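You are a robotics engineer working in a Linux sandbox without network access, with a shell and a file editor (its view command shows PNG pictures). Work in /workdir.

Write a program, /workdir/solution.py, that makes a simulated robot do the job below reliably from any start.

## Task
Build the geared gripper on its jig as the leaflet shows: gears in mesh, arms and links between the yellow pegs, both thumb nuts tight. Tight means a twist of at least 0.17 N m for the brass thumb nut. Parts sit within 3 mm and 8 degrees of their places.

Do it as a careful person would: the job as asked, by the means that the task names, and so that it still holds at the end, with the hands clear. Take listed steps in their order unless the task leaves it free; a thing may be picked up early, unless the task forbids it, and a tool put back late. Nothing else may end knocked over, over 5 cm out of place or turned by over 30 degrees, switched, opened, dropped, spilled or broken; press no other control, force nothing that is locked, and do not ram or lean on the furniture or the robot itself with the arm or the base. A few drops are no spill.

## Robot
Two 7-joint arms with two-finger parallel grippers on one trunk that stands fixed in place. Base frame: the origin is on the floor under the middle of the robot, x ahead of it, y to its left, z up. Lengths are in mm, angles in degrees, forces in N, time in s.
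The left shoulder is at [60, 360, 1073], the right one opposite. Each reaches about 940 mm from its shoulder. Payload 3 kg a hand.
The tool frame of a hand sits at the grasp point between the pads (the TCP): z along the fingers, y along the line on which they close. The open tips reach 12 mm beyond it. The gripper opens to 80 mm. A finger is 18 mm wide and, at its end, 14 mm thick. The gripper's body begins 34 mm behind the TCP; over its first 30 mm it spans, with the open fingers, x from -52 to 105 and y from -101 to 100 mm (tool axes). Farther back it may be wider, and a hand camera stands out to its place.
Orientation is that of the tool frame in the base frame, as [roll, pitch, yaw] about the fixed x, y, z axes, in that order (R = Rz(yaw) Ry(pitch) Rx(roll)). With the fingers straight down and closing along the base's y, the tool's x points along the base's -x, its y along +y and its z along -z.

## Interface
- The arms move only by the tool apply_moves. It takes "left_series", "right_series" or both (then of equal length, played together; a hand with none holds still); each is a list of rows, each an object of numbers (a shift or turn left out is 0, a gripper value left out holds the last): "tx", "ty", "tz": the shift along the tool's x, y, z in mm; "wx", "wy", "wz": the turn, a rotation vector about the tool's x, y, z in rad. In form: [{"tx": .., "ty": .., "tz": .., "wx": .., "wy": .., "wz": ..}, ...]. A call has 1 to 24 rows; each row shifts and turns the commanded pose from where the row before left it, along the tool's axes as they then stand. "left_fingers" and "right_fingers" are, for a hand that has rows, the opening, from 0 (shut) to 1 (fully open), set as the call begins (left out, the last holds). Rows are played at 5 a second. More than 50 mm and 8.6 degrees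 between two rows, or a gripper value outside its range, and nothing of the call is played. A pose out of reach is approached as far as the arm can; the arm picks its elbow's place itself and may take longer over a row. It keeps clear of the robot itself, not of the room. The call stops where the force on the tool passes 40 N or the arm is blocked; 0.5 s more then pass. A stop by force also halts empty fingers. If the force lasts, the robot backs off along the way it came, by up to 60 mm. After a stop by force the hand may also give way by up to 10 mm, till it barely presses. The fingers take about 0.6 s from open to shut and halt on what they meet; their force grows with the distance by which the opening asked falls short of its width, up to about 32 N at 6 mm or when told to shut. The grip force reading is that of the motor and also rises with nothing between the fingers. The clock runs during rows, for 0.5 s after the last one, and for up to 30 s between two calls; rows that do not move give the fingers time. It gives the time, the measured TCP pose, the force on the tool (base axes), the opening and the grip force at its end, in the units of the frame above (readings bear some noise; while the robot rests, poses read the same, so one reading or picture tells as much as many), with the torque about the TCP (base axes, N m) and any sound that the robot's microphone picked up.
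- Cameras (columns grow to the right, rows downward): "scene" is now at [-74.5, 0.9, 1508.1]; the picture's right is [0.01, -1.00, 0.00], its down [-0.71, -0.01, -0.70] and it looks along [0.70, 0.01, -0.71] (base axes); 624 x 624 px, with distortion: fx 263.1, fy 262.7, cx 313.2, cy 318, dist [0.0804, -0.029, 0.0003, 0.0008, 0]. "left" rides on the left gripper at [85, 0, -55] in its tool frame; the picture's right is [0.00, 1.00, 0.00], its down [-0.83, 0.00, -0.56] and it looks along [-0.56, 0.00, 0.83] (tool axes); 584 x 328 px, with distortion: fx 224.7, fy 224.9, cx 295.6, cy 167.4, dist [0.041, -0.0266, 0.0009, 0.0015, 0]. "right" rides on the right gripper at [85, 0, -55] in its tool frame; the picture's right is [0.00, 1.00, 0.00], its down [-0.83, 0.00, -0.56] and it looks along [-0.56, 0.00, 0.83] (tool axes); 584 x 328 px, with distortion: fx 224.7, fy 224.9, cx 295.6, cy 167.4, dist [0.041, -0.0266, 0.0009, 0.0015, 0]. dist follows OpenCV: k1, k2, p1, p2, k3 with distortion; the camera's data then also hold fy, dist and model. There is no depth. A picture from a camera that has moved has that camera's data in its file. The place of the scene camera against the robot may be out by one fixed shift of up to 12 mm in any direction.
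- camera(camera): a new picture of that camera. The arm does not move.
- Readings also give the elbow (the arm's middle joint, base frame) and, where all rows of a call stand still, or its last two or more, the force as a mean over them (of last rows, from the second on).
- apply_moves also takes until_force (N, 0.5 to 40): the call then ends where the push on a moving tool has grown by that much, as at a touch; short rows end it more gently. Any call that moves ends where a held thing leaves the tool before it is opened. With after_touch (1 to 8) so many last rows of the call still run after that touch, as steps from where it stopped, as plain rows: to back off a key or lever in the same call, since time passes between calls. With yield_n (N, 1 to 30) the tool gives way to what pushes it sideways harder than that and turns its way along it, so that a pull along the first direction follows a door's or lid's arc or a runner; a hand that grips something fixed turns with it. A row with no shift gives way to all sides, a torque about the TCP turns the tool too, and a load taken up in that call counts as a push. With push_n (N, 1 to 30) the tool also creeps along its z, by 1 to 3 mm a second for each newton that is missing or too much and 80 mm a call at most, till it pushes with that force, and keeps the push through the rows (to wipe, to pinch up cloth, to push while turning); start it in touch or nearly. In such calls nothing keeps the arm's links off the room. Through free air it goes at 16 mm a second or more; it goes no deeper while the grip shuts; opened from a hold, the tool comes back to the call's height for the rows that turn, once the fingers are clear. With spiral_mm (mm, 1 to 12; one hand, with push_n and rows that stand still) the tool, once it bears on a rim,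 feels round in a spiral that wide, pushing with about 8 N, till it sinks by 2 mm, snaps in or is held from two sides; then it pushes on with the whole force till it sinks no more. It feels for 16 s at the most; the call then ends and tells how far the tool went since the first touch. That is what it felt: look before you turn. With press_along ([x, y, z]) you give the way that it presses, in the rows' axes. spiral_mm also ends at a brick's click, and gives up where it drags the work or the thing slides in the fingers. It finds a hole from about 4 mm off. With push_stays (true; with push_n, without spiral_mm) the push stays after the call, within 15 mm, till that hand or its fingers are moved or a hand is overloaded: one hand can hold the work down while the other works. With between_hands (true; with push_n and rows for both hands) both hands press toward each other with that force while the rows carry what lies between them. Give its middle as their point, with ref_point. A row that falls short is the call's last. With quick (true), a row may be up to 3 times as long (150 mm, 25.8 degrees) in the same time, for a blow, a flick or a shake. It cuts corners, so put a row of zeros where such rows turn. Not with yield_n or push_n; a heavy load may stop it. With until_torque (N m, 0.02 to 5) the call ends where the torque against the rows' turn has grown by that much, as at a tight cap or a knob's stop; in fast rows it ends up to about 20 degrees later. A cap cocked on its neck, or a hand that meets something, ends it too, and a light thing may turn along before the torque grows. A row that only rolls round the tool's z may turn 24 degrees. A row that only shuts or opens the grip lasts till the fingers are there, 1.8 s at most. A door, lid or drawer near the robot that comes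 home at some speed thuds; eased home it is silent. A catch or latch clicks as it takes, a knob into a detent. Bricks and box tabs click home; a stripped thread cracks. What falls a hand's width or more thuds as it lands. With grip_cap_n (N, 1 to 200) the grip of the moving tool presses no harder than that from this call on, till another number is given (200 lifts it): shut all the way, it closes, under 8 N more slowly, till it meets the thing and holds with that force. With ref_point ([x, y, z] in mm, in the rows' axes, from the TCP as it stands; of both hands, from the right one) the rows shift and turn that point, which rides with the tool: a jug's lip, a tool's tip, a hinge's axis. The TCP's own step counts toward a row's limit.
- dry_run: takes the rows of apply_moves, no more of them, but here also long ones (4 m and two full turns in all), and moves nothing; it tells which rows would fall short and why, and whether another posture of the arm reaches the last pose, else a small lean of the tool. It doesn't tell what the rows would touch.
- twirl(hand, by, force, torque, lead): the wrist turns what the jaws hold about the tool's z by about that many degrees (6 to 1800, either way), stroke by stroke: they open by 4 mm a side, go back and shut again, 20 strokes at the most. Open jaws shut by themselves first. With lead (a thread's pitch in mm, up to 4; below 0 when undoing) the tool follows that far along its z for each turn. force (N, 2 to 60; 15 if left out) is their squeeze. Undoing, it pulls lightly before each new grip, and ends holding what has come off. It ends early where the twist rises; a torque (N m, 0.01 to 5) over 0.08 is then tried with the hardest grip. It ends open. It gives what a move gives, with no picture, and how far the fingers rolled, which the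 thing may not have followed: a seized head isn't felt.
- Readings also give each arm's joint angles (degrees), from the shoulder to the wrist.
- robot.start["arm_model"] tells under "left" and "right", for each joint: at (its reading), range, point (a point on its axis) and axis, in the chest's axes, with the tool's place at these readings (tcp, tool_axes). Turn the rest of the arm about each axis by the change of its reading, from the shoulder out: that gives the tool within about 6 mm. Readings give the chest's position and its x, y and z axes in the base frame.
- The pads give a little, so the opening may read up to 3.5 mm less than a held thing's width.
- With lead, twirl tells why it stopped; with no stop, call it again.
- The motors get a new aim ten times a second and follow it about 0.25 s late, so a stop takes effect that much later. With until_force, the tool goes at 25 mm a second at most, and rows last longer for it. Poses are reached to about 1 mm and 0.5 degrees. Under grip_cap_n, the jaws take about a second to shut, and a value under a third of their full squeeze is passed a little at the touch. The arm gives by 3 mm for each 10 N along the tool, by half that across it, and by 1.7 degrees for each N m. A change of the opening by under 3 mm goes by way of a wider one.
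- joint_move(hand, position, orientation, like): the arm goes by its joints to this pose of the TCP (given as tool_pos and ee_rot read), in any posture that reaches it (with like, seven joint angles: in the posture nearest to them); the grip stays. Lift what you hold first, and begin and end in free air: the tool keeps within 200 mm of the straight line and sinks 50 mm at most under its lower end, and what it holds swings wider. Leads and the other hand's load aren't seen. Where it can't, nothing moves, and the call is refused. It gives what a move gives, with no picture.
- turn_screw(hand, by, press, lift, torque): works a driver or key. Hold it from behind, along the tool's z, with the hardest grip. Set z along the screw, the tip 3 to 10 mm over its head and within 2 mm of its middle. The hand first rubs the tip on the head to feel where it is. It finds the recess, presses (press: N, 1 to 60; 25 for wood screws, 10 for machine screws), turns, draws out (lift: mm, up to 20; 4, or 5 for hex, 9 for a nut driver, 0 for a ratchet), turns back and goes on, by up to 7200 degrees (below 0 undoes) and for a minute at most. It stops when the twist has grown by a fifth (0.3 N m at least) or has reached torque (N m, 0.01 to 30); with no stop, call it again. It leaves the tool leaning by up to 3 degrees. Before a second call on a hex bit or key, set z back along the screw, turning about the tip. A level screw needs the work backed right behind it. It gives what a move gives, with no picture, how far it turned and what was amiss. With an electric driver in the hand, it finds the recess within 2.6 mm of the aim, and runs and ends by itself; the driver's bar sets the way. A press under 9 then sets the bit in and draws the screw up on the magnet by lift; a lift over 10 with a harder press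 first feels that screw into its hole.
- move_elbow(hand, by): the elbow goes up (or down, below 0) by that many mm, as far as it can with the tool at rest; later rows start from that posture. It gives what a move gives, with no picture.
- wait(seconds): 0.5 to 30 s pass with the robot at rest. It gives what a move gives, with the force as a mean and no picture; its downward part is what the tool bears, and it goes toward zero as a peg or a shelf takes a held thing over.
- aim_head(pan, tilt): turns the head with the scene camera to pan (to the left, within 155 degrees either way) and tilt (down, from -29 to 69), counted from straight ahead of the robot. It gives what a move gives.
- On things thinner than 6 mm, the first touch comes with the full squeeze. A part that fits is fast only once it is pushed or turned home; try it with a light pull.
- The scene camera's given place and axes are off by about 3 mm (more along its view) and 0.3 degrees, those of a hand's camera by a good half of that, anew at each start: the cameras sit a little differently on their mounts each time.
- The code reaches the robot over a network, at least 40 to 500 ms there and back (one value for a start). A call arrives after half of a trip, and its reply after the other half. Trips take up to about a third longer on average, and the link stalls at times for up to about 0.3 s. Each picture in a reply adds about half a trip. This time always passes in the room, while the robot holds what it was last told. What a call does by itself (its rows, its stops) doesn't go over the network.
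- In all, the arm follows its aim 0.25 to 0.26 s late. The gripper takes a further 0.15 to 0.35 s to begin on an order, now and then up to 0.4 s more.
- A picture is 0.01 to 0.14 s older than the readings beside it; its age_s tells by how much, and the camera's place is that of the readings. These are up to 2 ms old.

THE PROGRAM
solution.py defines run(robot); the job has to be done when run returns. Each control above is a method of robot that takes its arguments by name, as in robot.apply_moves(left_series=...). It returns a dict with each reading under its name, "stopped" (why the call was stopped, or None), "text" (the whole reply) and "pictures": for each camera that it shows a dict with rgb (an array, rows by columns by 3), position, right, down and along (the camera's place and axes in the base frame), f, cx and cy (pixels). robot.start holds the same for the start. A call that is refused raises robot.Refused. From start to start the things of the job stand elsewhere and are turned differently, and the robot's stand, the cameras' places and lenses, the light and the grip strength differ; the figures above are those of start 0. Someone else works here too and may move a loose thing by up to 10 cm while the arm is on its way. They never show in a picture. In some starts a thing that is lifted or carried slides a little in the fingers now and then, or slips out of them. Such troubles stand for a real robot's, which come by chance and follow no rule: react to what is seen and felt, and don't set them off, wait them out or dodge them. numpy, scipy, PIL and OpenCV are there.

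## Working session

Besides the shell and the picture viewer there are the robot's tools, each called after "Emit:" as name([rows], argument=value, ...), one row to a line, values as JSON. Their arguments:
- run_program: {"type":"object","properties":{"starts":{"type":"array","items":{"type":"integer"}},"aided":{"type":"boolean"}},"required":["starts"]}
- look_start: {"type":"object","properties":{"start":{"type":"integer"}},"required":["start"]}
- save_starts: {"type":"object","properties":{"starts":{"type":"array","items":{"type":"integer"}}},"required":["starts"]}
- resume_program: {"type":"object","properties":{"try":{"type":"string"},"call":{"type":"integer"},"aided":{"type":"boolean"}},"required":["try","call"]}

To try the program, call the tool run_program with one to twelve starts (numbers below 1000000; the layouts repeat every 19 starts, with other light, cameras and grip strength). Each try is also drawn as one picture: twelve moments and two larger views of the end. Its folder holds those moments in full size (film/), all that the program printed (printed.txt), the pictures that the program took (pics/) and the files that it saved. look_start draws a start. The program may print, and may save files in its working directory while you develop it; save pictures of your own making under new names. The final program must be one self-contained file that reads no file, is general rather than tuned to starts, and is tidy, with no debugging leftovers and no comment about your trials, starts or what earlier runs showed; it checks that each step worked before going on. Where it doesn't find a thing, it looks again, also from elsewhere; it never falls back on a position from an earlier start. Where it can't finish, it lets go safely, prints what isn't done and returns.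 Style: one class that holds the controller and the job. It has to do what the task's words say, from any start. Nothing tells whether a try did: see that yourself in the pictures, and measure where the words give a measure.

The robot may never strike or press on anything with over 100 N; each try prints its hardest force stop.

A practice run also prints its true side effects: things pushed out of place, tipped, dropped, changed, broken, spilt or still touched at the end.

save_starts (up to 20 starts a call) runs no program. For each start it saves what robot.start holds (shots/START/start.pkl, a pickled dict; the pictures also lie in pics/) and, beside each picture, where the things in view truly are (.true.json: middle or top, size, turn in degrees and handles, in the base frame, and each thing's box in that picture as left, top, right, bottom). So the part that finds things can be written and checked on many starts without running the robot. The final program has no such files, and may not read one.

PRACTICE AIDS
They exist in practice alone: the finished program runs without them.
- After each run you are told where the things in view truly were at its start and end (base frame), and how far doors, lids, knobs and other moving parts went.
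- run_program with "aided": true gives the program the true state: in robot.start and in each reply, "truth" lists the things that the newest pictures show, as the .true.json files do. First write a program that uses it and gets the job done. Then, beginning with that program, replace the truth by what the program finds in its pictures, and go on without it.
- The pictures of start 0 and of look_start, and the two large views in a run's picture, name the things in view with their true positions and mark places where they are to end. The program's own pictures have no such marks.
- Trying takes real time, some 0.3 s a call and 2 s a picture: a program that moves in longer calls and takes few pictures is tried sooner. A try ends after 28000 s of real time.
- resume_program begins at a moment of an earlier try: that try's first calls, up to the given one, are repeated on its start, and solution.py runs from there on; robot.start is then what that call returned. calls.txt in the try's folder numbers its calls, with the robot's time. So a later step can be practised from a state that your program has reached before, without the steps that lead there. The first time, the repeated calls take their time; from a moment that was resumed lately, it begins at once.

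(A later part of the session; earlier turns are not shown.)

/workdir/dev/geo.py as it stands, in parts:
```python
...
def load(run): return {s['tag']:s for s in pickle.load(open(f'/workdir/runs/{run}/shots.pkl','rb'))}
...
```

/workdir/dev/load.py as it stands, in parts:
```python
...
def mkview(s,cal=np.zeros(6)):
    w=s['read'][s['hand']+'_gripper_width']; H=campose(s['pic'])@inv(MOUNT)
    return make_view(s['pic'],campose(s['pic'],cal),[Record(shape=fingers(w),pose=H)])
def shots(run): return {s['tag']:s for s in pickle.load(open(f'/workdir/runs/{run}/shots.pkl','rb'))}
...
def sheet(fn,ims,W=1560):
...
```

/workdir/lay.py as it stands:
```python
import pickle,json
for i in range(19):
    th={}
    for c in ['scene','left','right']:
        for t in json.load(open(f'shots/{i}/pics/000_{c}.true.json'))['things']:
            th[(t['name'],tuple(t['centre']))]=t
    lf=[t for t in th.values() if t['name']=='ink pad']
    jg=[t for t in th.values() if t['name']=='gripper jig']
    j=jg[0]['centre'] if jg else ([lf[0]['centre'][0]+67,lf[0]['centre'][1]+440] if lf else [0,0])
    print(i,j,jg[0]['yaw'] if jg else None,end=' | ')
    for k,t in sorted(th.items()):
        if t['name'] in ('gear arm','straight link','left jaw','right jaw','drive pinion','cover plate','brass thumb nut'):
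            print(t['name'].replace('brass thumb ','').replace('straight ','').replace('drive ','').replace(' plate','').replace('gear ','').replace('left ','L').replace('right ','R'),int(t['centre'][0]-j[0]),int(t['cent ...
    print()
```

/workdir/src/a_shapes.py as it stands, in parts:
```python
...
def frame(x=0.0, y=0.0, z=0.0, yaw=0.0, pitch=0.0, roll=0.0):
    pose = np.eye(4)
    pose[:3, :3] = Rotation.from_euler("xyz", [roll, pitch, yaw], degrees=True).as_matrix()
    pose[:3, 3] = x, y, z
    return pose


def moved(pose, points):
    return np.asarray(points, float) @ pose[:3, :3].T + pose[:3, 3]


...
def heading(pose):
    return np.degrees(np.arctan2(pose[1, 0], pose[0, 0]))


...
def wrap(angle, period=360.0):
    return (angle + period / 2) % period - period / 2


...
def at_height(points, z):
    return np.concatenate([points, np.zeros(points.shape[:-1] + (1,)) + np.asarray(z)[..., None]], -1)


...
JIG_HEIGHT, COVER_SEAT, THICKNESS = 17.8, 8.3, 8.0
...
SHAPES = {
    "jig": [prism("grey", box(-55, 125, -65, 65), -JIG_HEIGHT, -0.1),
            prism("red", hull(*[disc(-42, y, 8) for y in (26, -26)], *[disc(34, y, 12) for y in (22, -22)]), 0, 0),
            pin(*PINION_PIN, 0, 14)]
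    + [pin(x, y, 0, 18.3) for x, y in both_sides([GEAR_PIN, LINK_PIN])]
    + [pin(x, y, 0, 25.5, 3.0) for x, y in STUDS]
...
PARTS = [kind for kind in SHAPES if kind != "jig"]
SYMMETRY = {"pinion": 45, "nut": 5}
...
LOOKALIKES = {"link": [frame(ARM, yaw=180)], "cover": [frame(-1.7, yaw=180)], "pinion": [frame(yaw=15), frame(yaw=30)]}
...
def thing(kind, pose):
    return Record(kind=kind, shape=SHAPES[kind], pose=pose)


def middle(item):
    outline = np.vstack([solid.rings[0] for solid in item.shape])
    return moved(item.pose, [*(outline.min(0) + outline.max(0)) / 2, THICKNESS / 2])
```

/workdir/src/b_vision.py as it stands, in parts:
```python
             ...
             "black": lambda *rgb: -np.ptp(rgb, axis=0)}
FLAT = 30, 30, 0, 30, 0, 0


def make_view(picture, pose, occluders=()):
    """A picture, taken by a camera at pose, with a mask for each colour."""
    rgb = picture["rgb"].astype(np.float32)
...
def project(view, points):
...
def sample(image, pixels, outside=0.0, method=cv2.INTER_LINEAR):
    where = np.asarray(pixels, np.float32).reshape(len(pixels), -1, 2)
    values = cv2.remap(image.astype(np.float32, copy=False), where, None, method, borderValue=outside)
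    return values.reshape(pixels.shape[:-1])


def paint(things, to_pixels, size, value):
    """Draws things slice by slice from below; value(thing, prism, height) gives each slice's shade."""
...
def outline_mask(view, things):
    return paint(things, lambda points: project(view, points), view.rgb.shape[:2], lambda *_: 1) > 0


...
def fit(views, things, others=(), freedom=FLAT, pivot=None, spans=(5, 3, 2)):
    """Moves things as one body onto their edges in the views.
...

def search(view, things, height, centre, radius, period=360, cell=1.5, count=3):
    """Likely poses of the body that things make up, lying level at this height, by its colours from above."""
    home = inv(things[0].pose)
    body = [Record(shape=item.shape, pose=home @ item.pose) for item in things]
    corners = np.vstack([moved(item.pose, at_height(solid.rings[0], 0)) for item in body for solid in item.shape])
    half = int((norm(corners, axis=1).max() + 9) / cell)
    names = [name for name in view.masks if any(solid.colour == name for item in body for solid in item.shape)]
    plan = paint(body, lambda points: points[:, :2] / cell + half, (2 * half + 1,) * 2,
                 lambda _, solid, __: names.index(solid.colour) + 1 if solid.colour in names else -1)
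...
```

```bash
cd /workdir && cat dev/v1.py && cat dev/v5.py && cat dev/base.py && cat solution.py && python lay.py
```

```text
from load import *
CAL={}
def plate(p): 
    SHAPES['jig'][1]=prism('red',rounded(box(p[0]+p[3],p[1]-p[3],-p[2]+p[3],p[2]-p[3]),p[3]),0,0)
for par in ([0,0,0,8],):
  tot=[]
  for run in sorted(glob.glob('/workdir/runs/009_*')):
    S=shots(run.split('/')[-1])
    J=[tpose(t) for s in S.values() for t in s.get('truth',[]) if t['name']=='gripper jig'][0]
    for h in ('left','right'):
        t0=time.time()
        V=[mkview(S[f'{h}_cal{k}']) for k in range(4)]+[mkview(S[f'{h}_sur0'])]; P0=[v.pose for v in V]
        start=[fit([v],[J],spans=(8,4,2))[0] for v in V]
        x=np.zeros(9)
        for it in range(3):
            if it==0: cur=start
            else: cur=[J.pose@frame(x[6],x[7],0,x[8])]*5
            E=[trace(v,[thing('jig',p)],(),2) for v,p in zip(V,cur)]
            def res(x):
                for v,p in zip(V,P0): v.pose=p@frame(*x[:6])
                return np.concatenate([edge_errors(v,e,J.pose@frame(x[6],x[7],0,x[8])@inv(c)) for v,e,c in zip(V,E,cur)]+[x[:6]/[3,3,3,.3,.3,.3]*.3])
            o=least_squares(res,x,loss='cauchy',f_scale=.4); x=o.x; r=res(x)
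        tot.append(np.mean(np.minimum(abs(r),.6)))
        if par[3]==8: print(run[-7:],h,x,'med',np.median(np.abs(r)).round(2),len(r),sum(e[3] for e in E),round(time.time()-t0,1)); CAL[run.split('/')[-1],h]=x[:6]
  print(par,np.mean(tot))
pickle.dump(CAL,open('cal.pkl','wb'))
from load import *
from multiprocessing import Pool
cv2.setNumThreads(1)
CAL=pickle.load(open('cal.pkl','rb'))
def job(run):
    S=shots(run); out=[]
    for tag,s in S.items():
        if 'sur' not in tag and not tag.endswith(('part1','part3')) or tag.endswith('sur4'): continue
        v=mkview(s,CAL[run,s['hand']]); T=[t for t in map(tpose,s['truth']) if t]; J=[t for t in T if t.kind=='jig']; t0=time.time()
        c=(v.pose@inv(MOUNT))[:2,3]; D=detect(v,PARTS,740,c+[40,0],220 if 'sur' in tag else 150,J); dt=time.time()-t0
        for d in D:
            m=[t for t in T if t.kind==d.kind and norm(middle(t)-middle(d))<12]
            e=(norm(middle(m[0])-middle(d)),abs(wrap(heading(m[0].pose)-heading(d.pose),SYMMETRY.get(d.kind,360)))) if m else (99,99)
            out.append((run,tag,d.kind,'det',d.score,d.quality,*d.share,d.range,*e,middle(d)[:2].round(),dt))
        for t in T:
            if t.kind!='jig' and np.abs(middle(t)[:2]-c-[40,0]).max()<(190 if 'sur' in tag else 120) and not any(d.kind==t.kind and norm(middle(t)-middle(d))<12 for d in D):
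                out.append((run,tag,t.kind,'miss',0,0,*colour_share(v,t),norm(middle(t)-v.pose[:3,3]),0,0,project(v,middle(t)).round(),dt))
    return out
runs=[r.split('/')[-1] for r in sorted(glob.glob('/workdir/runs/009_*'))]
R=sum(Pool(2).map(job,runs),[]); pickle.dump(R,open('det.pkl','wb'))
print('time',np.mean([r[-1] for r in R]))
f=lambda r:' '.join(f'{x:.2f}' if isinstance(x,float) else str(x) for x in r[:-1])
for k in PARTS:
    g=np.array([r[4:11] for r in R if r[2]==k and r[3]=='det' and r[9]<3 and r[10]<6]); print('==',k,len(g),'pct 0/5/50 score,q,share:',np.percentile(g[:,:3],[0,5,50],axis=0).T.round(2).tolist())
    b=sorted([r for r in R if r[2]==k and r[3]=='det' and not(r[9]<3 and r[10]<6)],key=lambda r:-r[5]); print(' bad',len(b))
    for r in b[:5]: print('   ',f(r))
    for r in [r for r in R if r[2]==k and r[3]=='miss' and r[7]>60][:5]: print('   ',f(r))
import numpy as np, pickle, time
from scipy.spatial.transform import Rotation as Rot
def Rz(a): return Rot.from_euler('z',a,degrees=True).as_matrix()
def Ry(a): return Rot.from_euler('y',a,degrees=True).as_matrix()
def Rx(a): return Rot.from_euler('x',a,degrees=True).as_matrix()
DOWN=np.diag([-1.,1,-1])
class B:
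    def __init__(s,robot):
        s.r=robot; s.last=robot.start; s.cmd={}; s.shots=[]
        for h in ('left','right'): s.cmd[h]=s.pose(h)
    def pose(s,h):
        return np.array(s.last[h+'_tool_pos'],float),Rot.from_euler('xyz',s.last[h+'_ee_rot'],degrees=True).as_matrix()
    def rows(s,h,p,R,step=45,ang=8,n=None):
        p0,R0=s.cmd[h]; p=np.array(p,float)
        w=Rot.from_matrix(R0.T@R).as_rotvec()
        n=n or int(max(1,np.ceil(np.linalg.norm(p-p0)/step),np.ceil(np.degrees(np.linalg.norm(w))/ang)))
        out=[]
        for i in range(n):
            Ri=R0@Rot.from_rotvec(w*i/n).as_matrix()
            t=Ri.T@(p-p0)/n
            out.append(dict(zip(['tx','ty','tz','wx','wy','wz'],map(float,[*t,*(w/n)]))))
        return out
    def go(s,h,p,R=None,g=None,step=45,ang=8,n=None,hold=0,**kw):
        if R is None: R=s.cmd[h][1]
        rows=s.rows(h,p,R,step,ang,n)+[{}]*hold
        if g is not None: kw[h+'_fingers']=g
        for i in range(0,len(rows),24):
            s.last=s.r.apply_moves(**{h+'_series':rows[i:i+24]},**kw)
        s.cmd[h]=(np.array(p,float),R)
        q,Q=s.pose(h)
        print(h,'go',np.round(p,1),'->',q,'err',np.round(q-p,1),np.round(np.degrees(Rot.from_matrix(Q@R.T).as_rotvec()),2),s.last['stopped'],'F',s.last[h+'_force'],'w',s.last[h+'_gripper_width'],'t',s.last['time_s'])
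        if s.last['stopped'] or np.linalg.norm(q-p)>3: s.cmd[h]=(q,Q); print('   TEXT',[l for l in s.last['text'].split('\n') if not l.startswith(('left_','right_','chest','head','time','truth'))])
        return s.last
    def snap(s,h,tag):
        r=s.r.camera(camera=h)
        s.shots.append(dict(tag=tag,hand=h,pic=r['pictures'][h],read={k:v for k,v in r.items() if k!='pictures'},pose=s.pose(h) if h!='scene' else None))
        return r['pictures'][h]
    def save(s):
        pickle.dump(s.shots,open('shots.pkl','wb'))
    def look(s,h,target,dist,R,tag,g=None):
        al=R@np.array([-0.5622,0,0.827])
        cam=np.array(target,float)-dist*al
        s.go(h,cam-R@np.array([85,0,-55.]),R,g=g)
        return s.snap(h,tag)
    def fine(s,h,p,R,tol=.35,n=3,**kw):
        p=np.array(p,float); s.go(h,p,R,hold=1,**kw)
        for i in range(n):
            q,Q=s.pose(h)
            if np.linalg.norm(q-p)<tol: break
            s.cmd[h]=(q,Q); s.go(h,p,R,hold=1)
        s.cmd[h]=(p,R)
    def rest(s,h,tag):
        s.last=s.r.wait(seconds=0.5); return s.snap(h,tag)
    def info(s,h,msg=''):
        L=s.last; print('   ',msg,L[h+'_tool_pos'],'F',L[h+'_force'],'T',L[h+'_wrist_torque'],'w',L[h+'_gripper_width'],L[h+'_gripper_force'],[l for l in L['text'].split('\n') if not l.startswith(('left_','right_','chest','head','time','truth')) and 'allow a turn' not in l])
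    def truth(s,name):
        print('   TRUTH',[(t['centre'],t['yaw'],t['tilt'],t['foot_top_z']) for t in s.last.get('truth',[]) if t['name']==name])
import numpy as np, pickle, time
from scipy.spatial.transform import Rotation as Rot
def Rz(a): return Rot.from_euler('z',a,degrees=True).as_matrix()
def Ry(a): return Rot.from_euler('y',a,degrees=True).as_matrix()
def Rx(a): return Rot.from_euler('x',a,degrees=True).as_matrix()
DOWN=np.diag([-1.,1,-1])
class B:
    def __init__(s,robot):
        s.r=robot; s.last=robot.start; s.cmd={}; s.shots=[]
        for h in ('left','right'): s.cmd[h]=s.pose(h)
    def pose(s,h):
        return np.array(s.last[h+'_tool_pos'],float),Rot.from_euler('xyz',s.last[h+'_ee_rot'],degrees=True).as_matrix()
    def rows(s,h,p,R,step=45,ang=8,n=None):
        p0,R0=s.cmd[h]; p=np.array(p,float)
        w=Rot.from_matrix(R0.T@R).as_rotvec()
        n=n or int(max(1,np.ceil(np.linalg.norm(p-p0)/step),np.ceil(np.degrees(np.linalg.norm(w))/ang)))
        out=[]
        for i in range(n):
            Ri=R0@Rot.from_rotvec(w*i/n).as_matrix()
            t=Ri.T@(p-p0)/n
            out.append(dict(zip(['tx','ty','tz','wx','wy','wz'],map(float,[*t,*(w/n)]))))
        return out
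    def go(s,h,p,R=None,g=None,step=45,ang=8,n=None,hold=0,**kw):
        if R is None: R=s.cmd[h][1]
        rows=s.rows(h,p,R,step,ang,n)+[{}]*hold
        if g is not None: kw[h+'_fingers']=g
        for i in range(0,len(rows),24):
            s.last=s.r.apply_moves(**{h+'_series':rows[i:i+24]},**kw)
        s.cmd[h]=(np.array(p,float),R)
        q,Q=s.pose(h)
        if s.last['stopped'] or np.linalg.norm(q-p)>3: s.cmd[h]=(q,Q); print('   TEXT',[l for l in s.last['text'].split('\n') if not l.startswith(('left_','right_','chest','head','time','truth'))])
        return s.last
    def snap(s,h,tag):
        r=s.r.camera(camera=h)
        s.shots.append(dict(tag=tag,hand=h,pic=r['pictures'][h],read={k:v for k,v in r.items() if k!='pictures'},pose=s.pose(h) if h!='scene' else None))
        return r['pictures'][h]
    def save(s):
        pickle.dump(s.shots,open('shots.pkl','wb'))
    def look(s,h,target,dist,R,tag,g=None):
        al=R@np.array([-0.5622,0,0.827])
        cam=np.array(target,float)-dist*al
        s.go(h,cam-R@np.array([85,0,-55.]),R,g=g)
        return s.snap(h,tag)
    def fine(s,h,p,R,tol=.35,n=3,**kw):
        p=np.array(p,float); s.go(h,p,R,hold=1,**kw)
        for i in range(n):
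            q,Q=s.pose(h)
            if np.linalg.norm(q-p)<tol: break
            s.cmd[h]=(q,Q); s.go(h,p,R,hold=1)
        s.cmd[h]=(p,R)
    def rest(s,h,tag):
        s.last=s.r.wait(seconds=0.5); return s.snap(h,tag)
    def info(s,h,msg=''):
        L=s.last; print('   ',msg,L[h+'_tool_pos'],'F',L[h+'_force'],'T',L[h+'_wrist_torque'],'w',L[h+'_gripper_width'],L[h+'_gripper_force'],[l for l in L['text'].split('\n') if not l.startswith(('left_','right_','chest','head','time','truth')) and 'allow a turn' not in l])
    def truth(s,name):
        print('   TRUTH',[(t['centre'],t['yaw'],t['tilt'],t['foot_top_z']) for t in s.last.get('truth',[]) if t['name']==name])
def d2(a): return np.array([np.cos(np.radians(a)),np.sin(np.radians(a))])
SH={'left':np.array([60,360.]),'right':np.array([60,-360.])}
def run(robot):
    b=B(robot); T0=740
    def snap(h,tag):
        r=robot.camera(camera=h); p=r['pictures'][h]
        b.shots.append(dict(tag=tag,hand=h,pic=p,truth=r['truth'],read={k:v for k,v in b.last.items() if k not in('pictures','truth')})); return r['truth']
    def clamp(h,p):
        d=np.array(p)-SH[h]; return SH[h]+d*min(1,785/np.linalg.norm(d))
    j=[t for t in robot.start['truth']+snap('left','first') if t['name']=='gripper jig']
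    if not j:
        b.go('left',[560,60,950]); j=[t for t in snap('left','first2') if t['name']=='gripper jig']
    J=np.array(j[0]['centre'][:2]); O=J-[35,0]
    b.go('right',[420,-470,1000])
    for h,s in (('left',1),('right',-1)):
        az=np.degrees(np.arctan2(*(O-SH[h])[::-1])); seen={}
        for k,(dy,z,back) in enumerate([(0,170,30),(-55,110,10),(0,80,0),(55,110,10)]):
            a=az+dy; p=clamp(h,O-back*d2(a)); b.go(h,[*p,T0+z],Rz(a)@DOWN,hold=2); snap(h,f'{h}_cal{k}')
        P=[(-90,110,170),(20,130,170),(20,270,170),(-90,270,170)]+([(-40,-0+470,280)] if s<0 else [(-40,420,220)])
        for k,(x,y,z) in enumerate(P):
            p=clamp(h,J+[x,s*y]); b.go(h,[*p,T0+z],Rz(0 if k<4 else -s*30)@DOWN,hold=2)
            for t in snap(h,f'{h}_sur{k}'):
                if t['name'] in ('gear arm','straight link','left jaw','right jaw','drive pinion','cover plate','brass thumb nut') and s*(t['centre'][1]-J[1])>0: seen[(t['name'],*t['centre'])]=t
        b.go(h,[*clamp(h,J+[-60,s*200]),T0+170],DOWN)
        for k,t in enumerate(seen.values()):
            c=np.array(t['centre'][:2]); c[0]=min(c[0],J[0]+40); c[1]=np.clip(c[1],J[1]-230,J[1]+260)
            b.go(h,[*clamp(h,c),T0+70],Rz([0,20,-20][k%3]*(c[0]<J[0]))@DOWN,g=[1,.33,.5][k%3],hold=3); snap(h,f'{h}_part{k}')
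        b.go(h,b.cmd[h][0]+[-30,0,120],g=1); b.go(h,[420,s*470,1000],DOWN)
    b.shots.append(dict(tag='start',start=robot.start))
    b.save()
0 [717.0, -60.0, 762.0] -90.0 | nut 35 258 -175; nut 72 207 169; cover 54 126 -88; pinion -100 -234 19; arm -86 261 -16; arm -76 146 166; Ljaw 33 -147 -81; Rjaw -5 -236 105; link -108 -184 -12; link -108 -123 -20; 
1 [667.0, 40.0, 762.0] -90.0 | nut 19 243 177; nut 79 228 -153; cover 55 129 -85; pinion -45 -116 180; arm -82 148 -170; arm -70 255 12; Ljaw 45 -144 -69; Rjaw 26 -253 -86; link -106 -102 4; link -68 -182 83; 
2 [667.0, 40.0] None | nut 40 200 179; nut 85 235 177; cover 34 131 -89; pinion 74 -225 110; arm -92 258 -37; arm -78 135 64; Ljaw 57 -105 -91; Rjaw -28 -234 -73; link -83 -124 1; link 4 -166 -179; 
3 [717.0, -60.0, 762.0] -90.0 | nut 10 132 159; nut 19 188 140; cover -87 311 162; pinion -4 -286 84; arm -84 198 -162; arm -73 125 -1; Ljaw 36 -117 -83; Rjaw 10 -221 -107; link -98 -204 -16; link -62 -107 22; 
4 [767.0, 90.0, 762.0] -90.0 | nut 38 194 -137; nut 120 264 -162; cover 34 114 -88; pinion -64 -242 -170; arm -80 142 151; arm -37 264 27; Ljaw 37 -147 79; Rjaw 42 -248 52; link -84 -159 5; link -46 -90 4; 
5 [667.0, -10.0] None | nut -38 280 95; nut 172 253 -106; cover 61 154 -97; pinion -30 -254 57; arm -79 133 8; arm 41 251 -27; Ljaw 55 -171 -87; Rjaw 55 -277 -98; link -91 -168 6; link -68 -97 -16; 
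6 [667.0, -10.0, 762.0] -90.0 | nut 28 244 90; nut 98 255 152; cover 46 151 -78; pinion -114 -189 29; arm -107 239 83; arm -94 129 -12; Ljaw 48 -119 -96; Rjaw 52 -225 57; link -68 -127 0; link -48 -222 14; 
7 [717.0, -10.0, 762.0] -90.0 | nut 40 236 169; nut 116 244 175; cover 50 131 -76; pinion -134 -25 118; arm -101 147 10; arm -69 280 23; Ljaw -73 -263 113; Rjaw 52 -149 53; link -86 -180 -162; link -55 -124 5; 
8 [667.0, -10.0, 762.0] -90.0 | nut 37 225 16; nut 97 265 -179; cover 48 132 -73; pinion -126 -92 100; arm -80 106 -2; arm -59 225 15; Ljaw 49 -169 75; Rjaw -5 -253 -72; link -102 -194 -27; link -48 -112 12; 
9 [667.0, 40.0, 762.0] -90.0 | nut 40 232 100; nut 82 282 -158; cover 43 117 -84; pinion 133 -261 -157; arm -102 144 -4; arm -66 254 -25; Ljaw 39 -197 160; Rjaw -110 -236 -39; link -31 -110 -17; link 54 -89 3; 
10 [717.0, -60.0, 762.0] -90.0 | nut -3 290 147; nut 35 219 -178; cover 51 123 -81; pinion -72 -248 -59; arm -79 254 -10; arm -73 141 -27; Ljaw -133 -37 -170; Rjaw 20 -223 -130; link -91 -170 174; link -21 -120 0; 
11 [717.0, -10.0] None | nut 21 295 167; nut 57 193 -174; cover 45 115 -92; pinion -135 -40 52; arm -69 235 21; arm -68 144 4; Ljaw 33 -141 -61; Rjaw 30 -247 -16; link -73 -112 -49; link -68 -219 170; 
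12 [667.0, -10.0, 762.0] -90.0 | nut -47 280 -145; nut 27 215 147; cover 39 140 -95; pinion 144 -256 59; arm -78 140 -9; arm -77 211 1; Ljaw -4 -146 174; Rjaw 60 -240 -179; link -107 -191 6; link -78 -115 127; 
13 [717.0, -60.0, 762.0] -90.0 | nut 10 222 -168; nut 95 251 149; cover 33 138 10; pinion 50 -256 -173; arm -81 263 65; arm -64 122 11; Ljaw 34 -159 -89; Rjaw -16 -258 -6; link -96 -177 174; link -91 -98 -7; 
14 [667.0, -60.0, 762.0] -90.0 | nut 56 268 148; nut 85 113 -169; cover -33 308 72; pinion -110 -234 13; arm -72 217 -5; arm 1 127 38; Ljaw 53 -165 -93; Rjaw 43 -254 -150; link -76 -165 -4; link -44 -131 -1; 
15 [667.0, -10.0, 762.0] -90.0 | nut -5 306 -17; nut 2 237 170; cover 45 136 -96; pinion -134 -67 109; arm -94 274 -105; arm -89 127 -127; Ljaw 25 -129 -88; Rjaw 29 -233 48; link -77 -180 -1; link -71 -124 1; 
16 [667.0, -60.0, 762.0] -90.0 | nut 11 203 179; nut 83 216 135; cover 43 118 -93; pinion -118 -259 166; arm -101 240 -11; arm -77 143 0; Ljaw 59 -111 -86; Rjaw 49 -222 -90; link -64 -204 -30; link -58 -104 -35; 
17 [667.0, -60.0, 762.0] -90.0 | nut 21 231 -170; nut 72 254 -38; cover 44 134 -87; pinion 9 -238 100; arm -78 207 -43; arm -77 116 -9; Ljaw 33 -160 50; Rjaw -94 -252 144; link -103 -169 -5; link -97 -125 -18; 
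18 [667.0, -10.0] None | nut 17 226 148; nut 106 243 -106; cover 59 136 -90; pinion -138 -7 33; arm -109 121 94; arm -84 233 -5; Ljaw 53 -193 53; Rjaw -64 -259 41; link -107 -173 38; link -107 -105 -21; 
```

View /workdir/start0/pics/000_left.png

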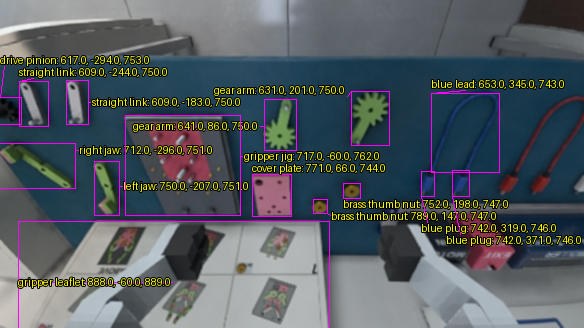

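```bash
cd /workdir && ls pics runs runs/009_start4 runs/009_start4/pics | head -120; cat shots/4/pics/*scene.true.json | head -c 5000
```

```text
pics:
a.png
b.png
c.png
m.png

runs:
002_start4
003_start0
004_start0
005_start0
006_start0
007_start0
008_start0
009_start10
009_start13
009_start17
009_start2
009_start4
009_start5
009_start6
009_start9

runs/009_start4:
calls.txt
film
film.png
pics
printed.txt
shots.pkl
solution.py

runs/009_start4/pics:
000_left.json
000_left.png
000_right.json
000_right.png
000_scene.json
000_scene.png
001_left.json
001_left.png
005_left.json
005_left.png
007_left.json
007_left.png
010_left.json
010_left.png
012_left.json
012_left.png
015_left.json
015_left.png
017_left.json
017_left.png
019_left.json
019_left.png
022_left.json
022_left.png
024_left.json
024_left.png
028_left.json
028_left.png
030_left.json
030_left.png
032_left.json
032_left.png
035_left.json
035_left.png
037_left.json
037_left.png
042_right.json
042_right.png
045_right.json
045_right.png
047_right.json
047_right.png
050_right.json
050_right.png
052_right.json
052_right.png
055_right.json
055_right.png
057_right.json
057_right.png
059_right.json
059_right.png
062_right.json
062_right.png
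066_right.json
066_right.png
068_right.json
068_right.png
070_right.json
070_right.png
073_right.json
073_right.png
075_right.json
075_right.png
{"time_s": 0.0, "things": [{"name": "gear arm", "centre": [687.0, 232.0, 750.0], "size": [74.0, 46.0, 20.0], "yaw": 151.0, "tilt": 0, "foot_top_z": [740.0, 760.0], "box": [255, 339, 271, 353]}, {"name": "straight link", "centre": [721.0, 0.0, 750.0], "size": [58.0, 13.0, 20.0], "yaw": 4.0, "tilt": 0, "foot_top_z": [740.0, 760.0], "box": [322, 335, 326, 348]}, {"name": "left jaw", "centre": [804.0, -57.0, 751.0], "size": [42.0, 91.0, 22.0], "yaw": 79.0, "tilt": 0, "foot_top_z": [740.0, 762.0], "box": [331, 320, 346, 335]}, {"name": "gear arm", "centre": [730.0, 354.0, 750.0], "size": [74.0, 46.0, 20.0], "yaw": 27.0, "tilt": 0, "foot_top_z": [740.0, 760.0], "box": [227, 328, 239, 344]}, {"name": "straight link", "centre": [683.0, -69.0, 750.0], "size": [58.0, 13.0, 20.0], "yaw": 5.0, "tilt": 0, "foot_top_z": [740.0, 760.0], "box": [340, 342, 346, 356]}, {"name": "right jaw", "centre": [809.0, -158.0, 751.0], "size": [42.0, 91.0, 22.0], "yaw": 52.0, "tilt": 0, "foot_top_z": [740.0, 762.0], "box": [360, 320, 369, 336]}, {"name": "drive pinion", "centre": [703.0, -152.0, 753.0], "size": [31.0, 31.0, 26.0], "yaw": -170.0, "tilt": 0, "foot_top_z": [740.0, 766.0], "box": [361, 341, 369, 350]}, {"name": "cover plate", "centre": [801.0, 204.0, 744.0], "size": [59.0, 88.0, 8.0], "yaw": -88.0, "tilt": 0, "foot_top_z": [740.0, 748.0], "box": [265, 318, 282, 334]}, {"name": "brass thumb nut", "centre": [805.0, 284.0, 747.0], "size": [25.0, 25.0, 15.0], "yaw": -137.0, "tilt": 0, "foot_top_z": [740.0, 755.0], "box": [251, 320, 258, 326]}, {"name": "brass thumb nut", "centre": [887.0, 354.0, 747.0], "size": [25.0, 25.0, 15.0], "yaw": -162.0, "tilt":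 0, "foot_top_z": [740.0, 755.0], "box": [239, 308, 245, 313]}, {"name": "ink pad", "centre": [700.0, -350.0, 808.0], "size": [110.0, 144.0, 16.0], "yaw": -90.0, "tilt": 0, "foot_top_z": [800.0, 816.0], "box": [405, 323, 447, 354]}, {"name": "gripper jig", "centre": [767.0, 90.0, 762.0], "size": [130.0, 180.0, 43.0], "yaw": -90.0, "tilt": 0, "foot_top_z": [740.0, 783.0], "box": [282, 316, 320, 350]}, {"name": "gripper leaflet", "centre": [938.0, 90.0, 889.0], "size": [420.0, 105.0, 298.0], "yaw": -90.0, "tilt": 0, "foot_top_z": [740.0, 1038.0], "box": [251, 241, 360, 316]}, {"name": "rubber stamp", "centre": [860.0, -340.0, 839.0], "size": [62.0, 32.0, 78.0], "yaw": -90.0, "tilt": 0, "foot_top_z": [800.0, 878.0], "handles": [[860.0, -340.0, 861.0]]}, {"name": "blue lead", "centre": [703.0, 495.0, 743.0], "corners": [[658.0, 476.0, 742.0], [768.0, 469.0, 746.0], [768.0, 521.0, 746.0], [656.0, 516.0, 742.0]], "top_z": 746.0, "box": [182, 328, 206, 352]}, {"name": "blue plug", "centre": [792.0, 469.0, 746.0], "size": [12.0, 12.0, 52.0], "yaw": -90.0, "tilt": 90, "foot_top_z": [740.0, 752.0], "box": [205, 320, 211, 328]}]}
```

```bash
cd /workdir/dev && cat > s1.py <<'E'
from load import *
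S=shots('009_start4')
ims=[np.clip(S[t]['pic']['rgb']*1.2,0,255).astype(np.uint8)[::-1,::-1] for t in ['left_cal0','left_cal2','left_sur0','left_sur2','left_sur4','right_sur0','right_sur2','right_sur4']]
sheet('../pics/a.png',ims,1200)
print(S['start']['start'].keys()); print(S['start']['start']['arm_model']['left'])
E
python s1.py
```

```text
dict_keys(['stopped', 'text', 'time_s', 'left_tool_pos', 'left_ee_rot', 'left_force', 'left_wrist_torque', 'left_gripper_width', 'left_gripper_force', 'left_joint angles', 'left_elbow', 'right_tool_pos', 'right_ee_rot', 'right_force', 'right_wrist_torque', 'right_gripper_width', 'right_gripper_force', 'right_joint angles', 'right_elbow', 'chest position', 'chest axes', 'head pan, tilt', 'truth', 'pictures', 'arm_model'])
{'at': [8.48, 0.86, 3.34, 114.96, -0.06, 64.18, 11.83], 'range': [[-164.0, 164.0], [-99.0, 99.0], [-164.0, 164.0], [6.0, 174.0], [-164.0, 164.0], [-33.0, 179.0], [-209.0, 119.0]], 'point': [[60.0, 360.0, 0.0], [60.0, 360.0, 0.0], [64.7, 359.3, 316.0], [145.4, 342.4, 314.7], [518.9, 264.1, 221.7], [518.9, 264.1, 221.7], [605.1, 246.0, 114.7]], 'axis': [[0.0, 0.0, -1.0], [0.1475, 0.9891, 0.0], [-0.0149, 0.0022, -0.9999], [0.2049, 0.9788, -0.0009], [-0.881, 0.1848, 0.4355], [0.2054, 0.9787, 0.0001], [-0.0001, -0.0001, 1.0]], 'slides': [False, False, False, False, False, False, False], 'tcp': [605.1, 246.0, 14.7], 'tool_axes': [[-1.0, 0.0004, -0.0001], [0.0004, 1.0, 0.0001], [0.0001, 0.0001, -1.0]]}
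```

View /workdir/pics/a.png

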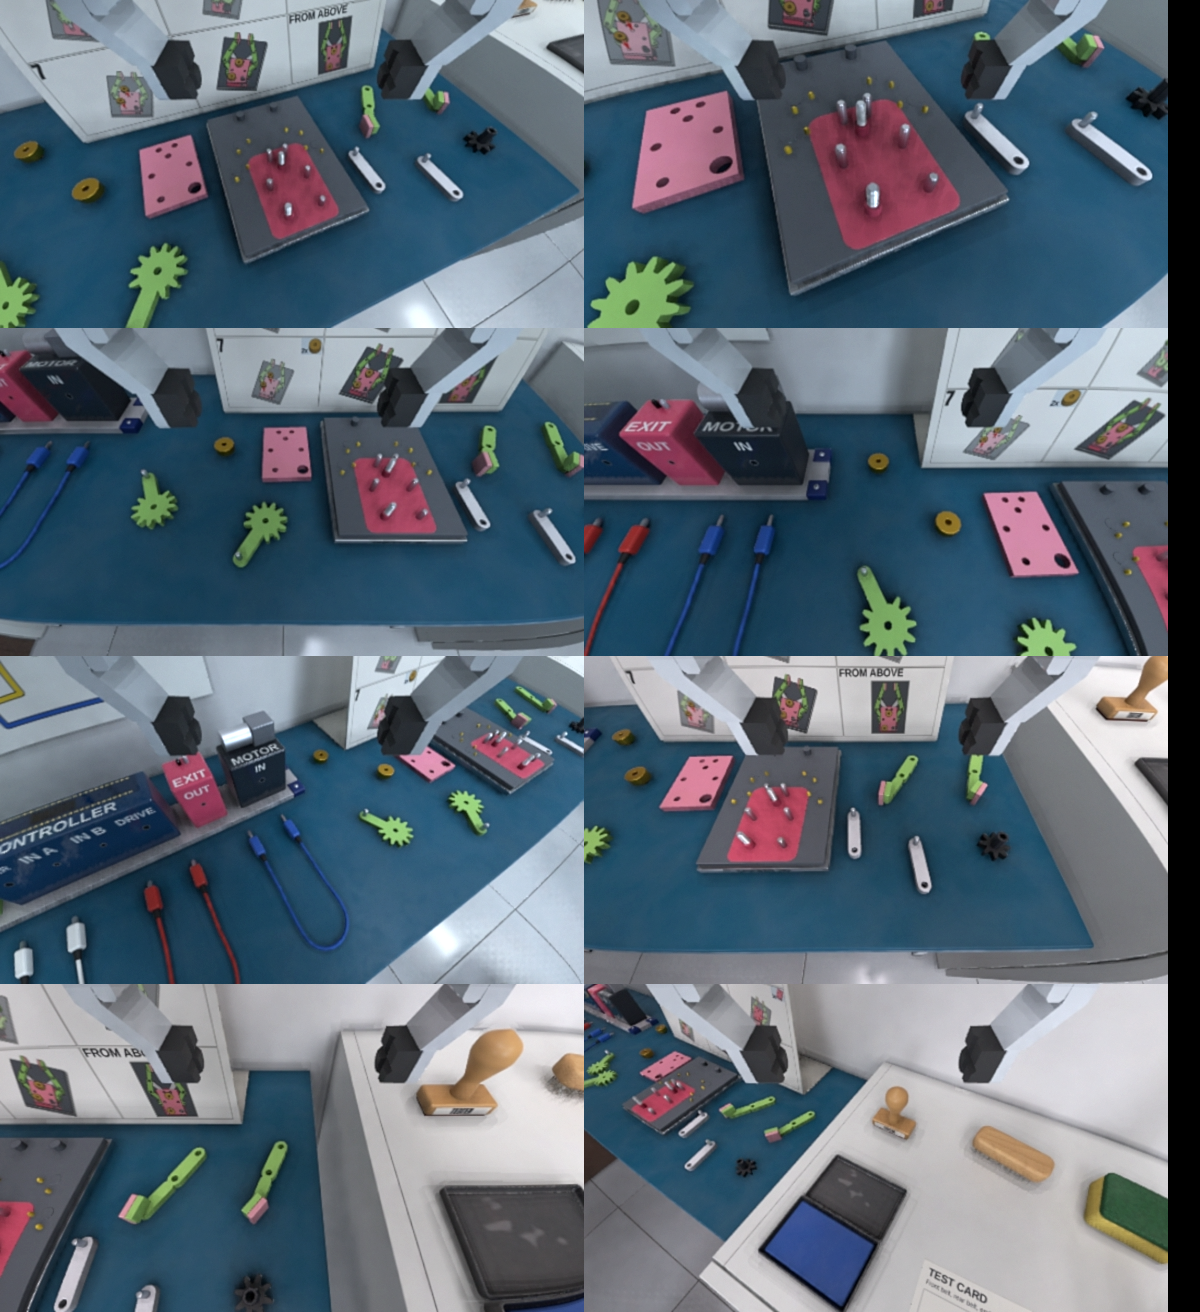

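```bash
cd /workdir && python - <<'E'
s=open('src/b_vision.py').read()
i=s.index('def search(')
new='''def search(view, things, height, centre, radius, period=360, count=2, cell=1.5):
    """Likely poses, with scores, of the body that things make up, lying level with its middle near the centre."""
    anchor = frame(*moved(inv(things[0].pose), middle(things[0]))[:2])
    body = [Record(shape=item.shape, pose=inv(things[0].pose @ anchor) @ item.pose) for item in things]
    corners = np.vstack([moved(item.pose, at_height(solid.rings[0], 0)) for item in body for solid in item.shape])
    half, reach = int((norm(corners, axis=1).max() + 9) / cell), int(radius / cell)
    levels = []

    def level(item, solid, _):
        if solid.colour not in view.masks:
            return -1
        key = solid.colour, round(item.pose[2, 3] + (solid.low + solid.high) / 2)
        levels.extend([key] * (key not in levels))
        return levels.index(key) + 1

    plan = paint(body, lambda points: points[:, :2] / cell + half, (2 * half + 1,) * 2, level)
    axis = cell * np.arange(-half - reach, half + reach + 1)
    ground = np.stack(np.meshgrid(centre[0] + axis, centre[1] + axis), -1)
    hidden = outline_mask(view, view.occluders)
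    layers = []
    for number, (colour, z) in enumerate(levels, 1):
        face = (plan == number).astype(np.uint8)
        border = cv2.dilate(face, np.ones((11, 11), np.uint8)) * (plan == 0)
        weights = (face - border * face.sum() / max(border.sum(), 1)) / np.sum(plan > 0)
        seen = sample(np.where(hidden, 0.3, view.masks[colour]), project(view, at_height(ground, height + z)), 0.3)
        layers.append((seen, weights.astype(np.float32)))
    turns = np.arange(0, period, 5.0)
    scores = np.array([sum(cv2.matchTemplate(seen, cv2.warpAffine(weights, spin, weights.shape), cv2.TM_CCORR)
                           for seen, weights in layers)
                       for spin in (cv2.getRotationMatrix2D((half, half), -turn, 1) for turn in turns)])
    poses = []
    for _ in range(min(count, len(turns))):
        turn, row, column = np.unravel_index(scores.argmax(), scores.shape)
        pose = frame(*ground[row + half, column + half], height, turns[turn]) @ inv(anchor)
        poses.append((pose, scores[turn, row, column]))
        scores[np.abs(wrap(turns - turns[turn], period)) < period / 10] = -1
    return poses


def ground_point(view, pixel, height):
    ray = cv2.undistortPoints(np.array([[(pixel - view.centre) / view.focal]]), np.eye(3), np.array(view.dist))
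    ray = view.pose[:3, :3] @ [*ray.ravel(), 1]
    return view.pose[:3, 3] + ray * (height - view.pose[2, 3]) / min(ray[2], -0.01)


def grown(mask, pixels):
    return cv2.dilate(mask.astype(np.uint8), np.ones((2 * pixels + 1,) * 2, np.uint8)) > 0


def patches(mask):
    """The connected patches of a mask, largest first, each with its middle pixel."""
    mask = cv2.morphologyEx(mask.astype(np.uint8), cv2.MORPH_OPEN, np.ones((3, 3), np.uint8))
    _, labels, stats, middles = cv2.connectedComponentsWithStats(mask)
    return [(labels == number, middles[number]) for number in np.argsort(-stats[1:, 4])[:12] + 1
            if stats[number, 4] >= 40]


def in_sight(view, item, others=()):
    """The share of a thing that the view shows, and how much of that has the thing's colour."""
    plain = Record(**{**vars(view), "centre": view.centre + 150})
    whole = paint([item], lambda points: project(plain, points), np.add(view.rgb.shape[:2], 300), lambda *_: 1)
    shown = paint([item, *others, *view.occluders], lambda points: project(view, points), view.rgb.shape[:2],
                  lambda owner, *_: owner is item) > 0
    colours = {solid.colour for solid in item.shape} & set(view.masks)
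    coloured = np.any([view.masks[name] for name in colours | ({"grey"} if "white" in colours else set())], 0)
    return shown.sum() / max(whole.sum(), 1), coloured[shown].sum() / max(shown.sum(), 1)


def misfit(view, item, region):
    """How much of the colour spread in a region of the picture the faces of a thing leave unexplained."""
    def face(_, solid, height):
        top = height > moved(item.pose, at_height(solid.rings[0], solid.high))[:, 2].max() - 0.01
        return 1 + 2 * [other.colour for other in item.shape].index(solid.colour) + top

    faces = paint([item], lambda points: project(view, points), region.shape, face)[region]
    colours = view.rgb[region]
    spread = sum(colours[faces == number].var(0).sum() * np.mean(faces == number) for number in np.unique(faces))
    return spread / colours.var(0).sum()


def recognise(view, patch, centre, kinds, height, others):
    """The part that best explains a patch of colour, or None."""
    tries = []
    for kind in kinds:
        for pose, score in search(view, [thing(kind, frame())], height, centre, 24, SYMMETRY.get(kind, 360)):
            for other in [frame(), *LOOKALIKES.get(kind, [])] if score > 0.3 else []:
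                found, quality = fit([view], [thing(kind, pose @ other)], others)
                if quality > SURE[kind]:
                    tries.append(thing(kind, found))
    region = grown(patch | outline_mask(view, tries), 2) & ~outline_mask(view, others + view.occluders)
    best = min(tries, key=lambda item: misfit(view, item, region), default=None)
    return best if best and min(in_sight(view, best, others)) > 0.6 else None


def detect(view, kinds, height, others):
    """The parts of these kinds that lie level on the table, besides the things that are known."""
    found = []
    for colour in dict.fromkeys(SHAPES[kind][0].colour for kind in kinds):
        explained = grown(outline_mask(view, others + found + view.occluders), 2)
        for patch, pixel in patches(view.masks[colour] & ~explained):
            centre = ground_point(view, pixel, height + THICKNESS / 2)
            distance = norm(centre - view.pose[:3, 3])
            area = patch.sum() * (distance / view.focal[0]) ** 2
            around = grown(patch, 8) & ~grown(patch, 4) & ~explained
            if distance < 420 and area < 20000 and view.masks["table"][around].sum() > 0.5 * around.sum():
                alike = [kind for kind in kinds if SHAPES[kind][0].colour == colour and area > 0.4 * footprint(kind)]
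                item = recognise(view, patch, centre, alike, height, others + found)
                found += [item] if item else []
    return found


'''
s=s[:i]+new
s=s.replace('FLAT = 30, 30, 0, 30, 0, 0\n','''FLAT = 30, 30, 0, 30, 0, 0
# The share of its edges that must be found for a thing to count as seen.
SURE = {"jig": 0.5, "gear arm": 0.65, "link": 0.7, "pinion": 0.42, "left jaw": 0.6, "right jaw": 0.6,
        "cover": 0.65, "nut": 0.6}
''')
open('src/b_vision.py','w').write(s)
s=open('src/a_shapes.py').read()
s=s.rstrip('\n')+'''


def footprint(kind):
    return sum(cv2.contourArea(solid.rings[0].astype(np.float32)) for solid in SHAPES[kind])


'''
open('src/a_shapes.py','w').write(s)
E
cat > dev/v5.py <<'E'
from load import *
from multiprocessing import Pool
cv2.setNumThreads(1)
CAL=pickle.load(open('cal.pkl','rb'))
def job(run):
    S=shots(run); out=[]
    for tag,s in S.items():
        if 'sur' not in tag and not tag.endswith(('part1','part3')): continue
        v=mkview(s,CAL[run,s['hand']]); T=[t for t in map(tpose,s['truth']) if t]; J=[t for t in T if t.kind=='jig']; t0=time.time()
        D=detect(v,PARTS,740,J); dt=time.time()-t0
        for d in D:
            m=[t for t in T if t.kind==d.kind and norm(middle(t)-middle(d))<12]
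            e=(norm(middle(m[0])-middle(d)),abs(wrap(heading(m[0].pose)-heading(d.pose),SYMMETRY.get(d.kind,360)))) if m else (99,99)
            out.append((run,tag,d.kind,'det',*in_sight(v,d,J),norm(middle(d)-v.pose[:3,3]),*e,middle(d)[:2].round(),dt))
        for t in T:
            if t.kind!='jig' and not any(d.kind==t.kind and norm(middle(t)-middle(d))<12 for d in D):
                out.append((run,tag,t.kind,'miss',*in_sight(v,t,J),norm(middle(t)-v.pose[:3,3]),0,0,project(v,middle(t)).round(),dt))
    return out
runs=[r.split('/')[-1] for r in sorted(glob.glob('/workdir/runs/009_*'))]
R=sum(Pool(2).map(job,runs),[]); pickle.dump(R,open('det.pkl','wb'))
print('time',np.mean([r[-1] for r in R]))
f=lambda r:' '.join(f'{x:.2f}' if isinstance(x,float) else str(x) for x in r[:-1])
for k in PARTS:
    g=np.array([r[4:9] for r in R if r[2]==k and r[3]=='det' and r[7]<3 and r[8]<6]); print('==',k,len(g),'pct 0/5/50 sight,share:',np.percentile(g[:,:2],[0,5,50],axis=0).T.round(2).tolist())
    b=[r for r in R if r[2]==k and r[3]=='det' and not(r[7]<3 and r[8]<6)]; m=[r for r in R if r[2]==k and r[3]=='miss' and r[4]>.8 and r[6]<340]; print(' bad',len(b),'miss',len(m))
    for r in b[:6]+m[:6]: print('   ',f(r))
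E
cd dev && time OMP_NUM_THREADS=1 python v5.py
```

```text
time 6.699224630286446
== gear arm 69 pct 0/5/50 sight,share: [[0.91, 0.99, 1.0], [0.81, 0.87, 0.94]]
 bad 0 miss 0
== link 75 pct 0/5/50 sight,share: [[0.64, 0.9, 1.0], [0.7, 0.8, 0.99]]
 bad 3 miss 1
    009_start10 left_part1 link det 0.80 0.82 364.40 99 99 [784. 425.]
    009_start17 left_part3 link det 0.73 1.00 333.66 99 99 [906. 223.]
    009_start17 right_part3 link det 0.72 0.74 331.50 99 99 [ 786. -190.]
    009_start10 right_part1 link miss 1.00 0.90 203.09 0 0 [ 74. 162.]
== pinion 36 pct 0/5/50 sight,share: [[0.82, 0.89, 1.0], [0.67, 0.7, 0.8]]
 bad 1 miss 0
    009_start17 left_part3 pinion det 0.61 0.76 325.15 99 99 [901. 170.]
== left jaw 52 pct 0/5/50 sight,share: [[0.8, 0.95, 1.0], [0.68, 0.8, 0.89]]
 bad 2 miss 2
    009_start5 right_sur0 left jaw det 0.62 0.92 362.99 99 99 [ 721. -288.]
    009_start6 right_part1 left jaw det 1.00 0.83 187.05 99 99 [ 720. -234.]
    009_start17 right_part1 left jaw miss 1.00 0.91 141.77 0 0 [293. 168.]
    009_start5 right_part1 left jaw miss 1.00 0.93 158.27 0 0 [292. 189.]
== right jaw 38 pct 0/5/50 sight,share: [[0.87, 0.99, 1.0], [0.77, 0.85, 0.91]]
 bad 1 miss 2
    009_start17 right_part1 right jaw det 1.00 0.83 140.84 99 99 [ 698. -222.]
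    009_start10 right_part3 right jaw miss 1.00 0.95 149.90 0 0 [290. 169.]
    009_start6 right_part1 right jaw miss 1.00 0.92 187.48 0 0 [136. 185.]
== cover 56 pct 0/5/50 sight,share: [[0.85, 0.89, 1.0], [0.92, 0.92, 0.95]]
 bad 0 miss 1
    009_start13 left_part1 cover miss 1.00 0.94 248.31 0 0 [111. 236.]
== nut 74 pct 0/5/50 sight,share: [[0.79, 0.96, 1.0], [0.61, 0.62, 0.7]]
 bad 0 miss 8
    009_start17 left_sur3 nut miss 1.00 0.57 330.34 0 0 [284. 225.]
    009_start4 left_sur0 nut miss 1.00 0.58 316.72 0 0 [357. 206.]
    009_start4 left_sur1 nut miss 1.00 0.59 315.61 0 0 [400. 188.]
    009_start4 left_sur2 nut miss 1.00 0.59 284.91 0 0 [289. 189.]
    009_start4 left_sur3 nut miss 1.00 0.55 313.79 0 0 [237. 207.]
    009_start9 left_sur0 nut miss 1.00 0.60 330.09 0 0 [384. 207.]
real	6m40.021s
user	12m42.460s
sys	0m12.060s
```

```bash
cd /workdir/dev && cat > p1.py <<'E'
from load import *
import cProfile,pstats
cv2.setNumThreads(1)
CAL=pickle.load(open('cal.pkl','rb'))
run='009_start6'; s=shots(run)['right_sur0']
v=mkview(s,CAL[run,s['hand']]); T=[t for t in map(tpose,s['truth']) if t]; J=[t for t in T if t.kind=='jig']
pr=cProfile.Profile(); pr.enable(); D=detect(v,PARTS,740,J); pr.disable()
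pstats.Stats(pr).sort_stats('cumtime').print_stats(22); print([d.kind for d in D])
E
OMP_NUM_THREADS=1 python p1.py | cut -c1-150
```

```text
         3605347 function calls (3604396 primitive calls) in 12.641 seconds

   Ordered by: cumulative time
   List reduced from 342 to 22 due to restriction <22>

   ncalls  tottime  percall  cumtime  percall filename:lineno(function)
        1    0.005    0.005   12.646   12.646 /workdir/dev/main.py:415(detect)
        8    0.002    0.000   12.436    1.555 /workdir/dev/main.py:401(recognise)
       40    0.005    0.000    6.331    0.158 /workdir/dev/main.py:292(fit)
       14    0.022    0.002    5.580    0.399 /workdir/dev/main.py:321(search)
     1017    0.037    0.000    5.374    0.005 {built-in method builtins.sum}
     2763    0.015    0.000    5.329    0.002 /workdir/dev/main.py:348(<genexpr>)
     1818    5.205    0.003    5.205    0.003 {matchTemplate}
      199    0.332    0.002    4.477    0.022 /workdir/dev/main.py:222(paint)
      120    0.127    0.001    4.438    0.037 /workdir/dev/main.py:241(trace)
    47681    1.997    0.000    3.501    0.000 /workdir/dev/main.py:205(project)
    36030    0.039    0.000    2.532    0.000 /workdir/dev/main.py:252(<lambda>)
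     3626    0.013    0.000    1.164    0.000 /workdir/dev/main.py:315(<lambda>)
     3666    0.032    0.000    1.075    0.000 /workdir/dev/main.py:311(errors)


['gear arm', 'left jaw', 'right jaw', 'link', 'link', 'pinion']
```

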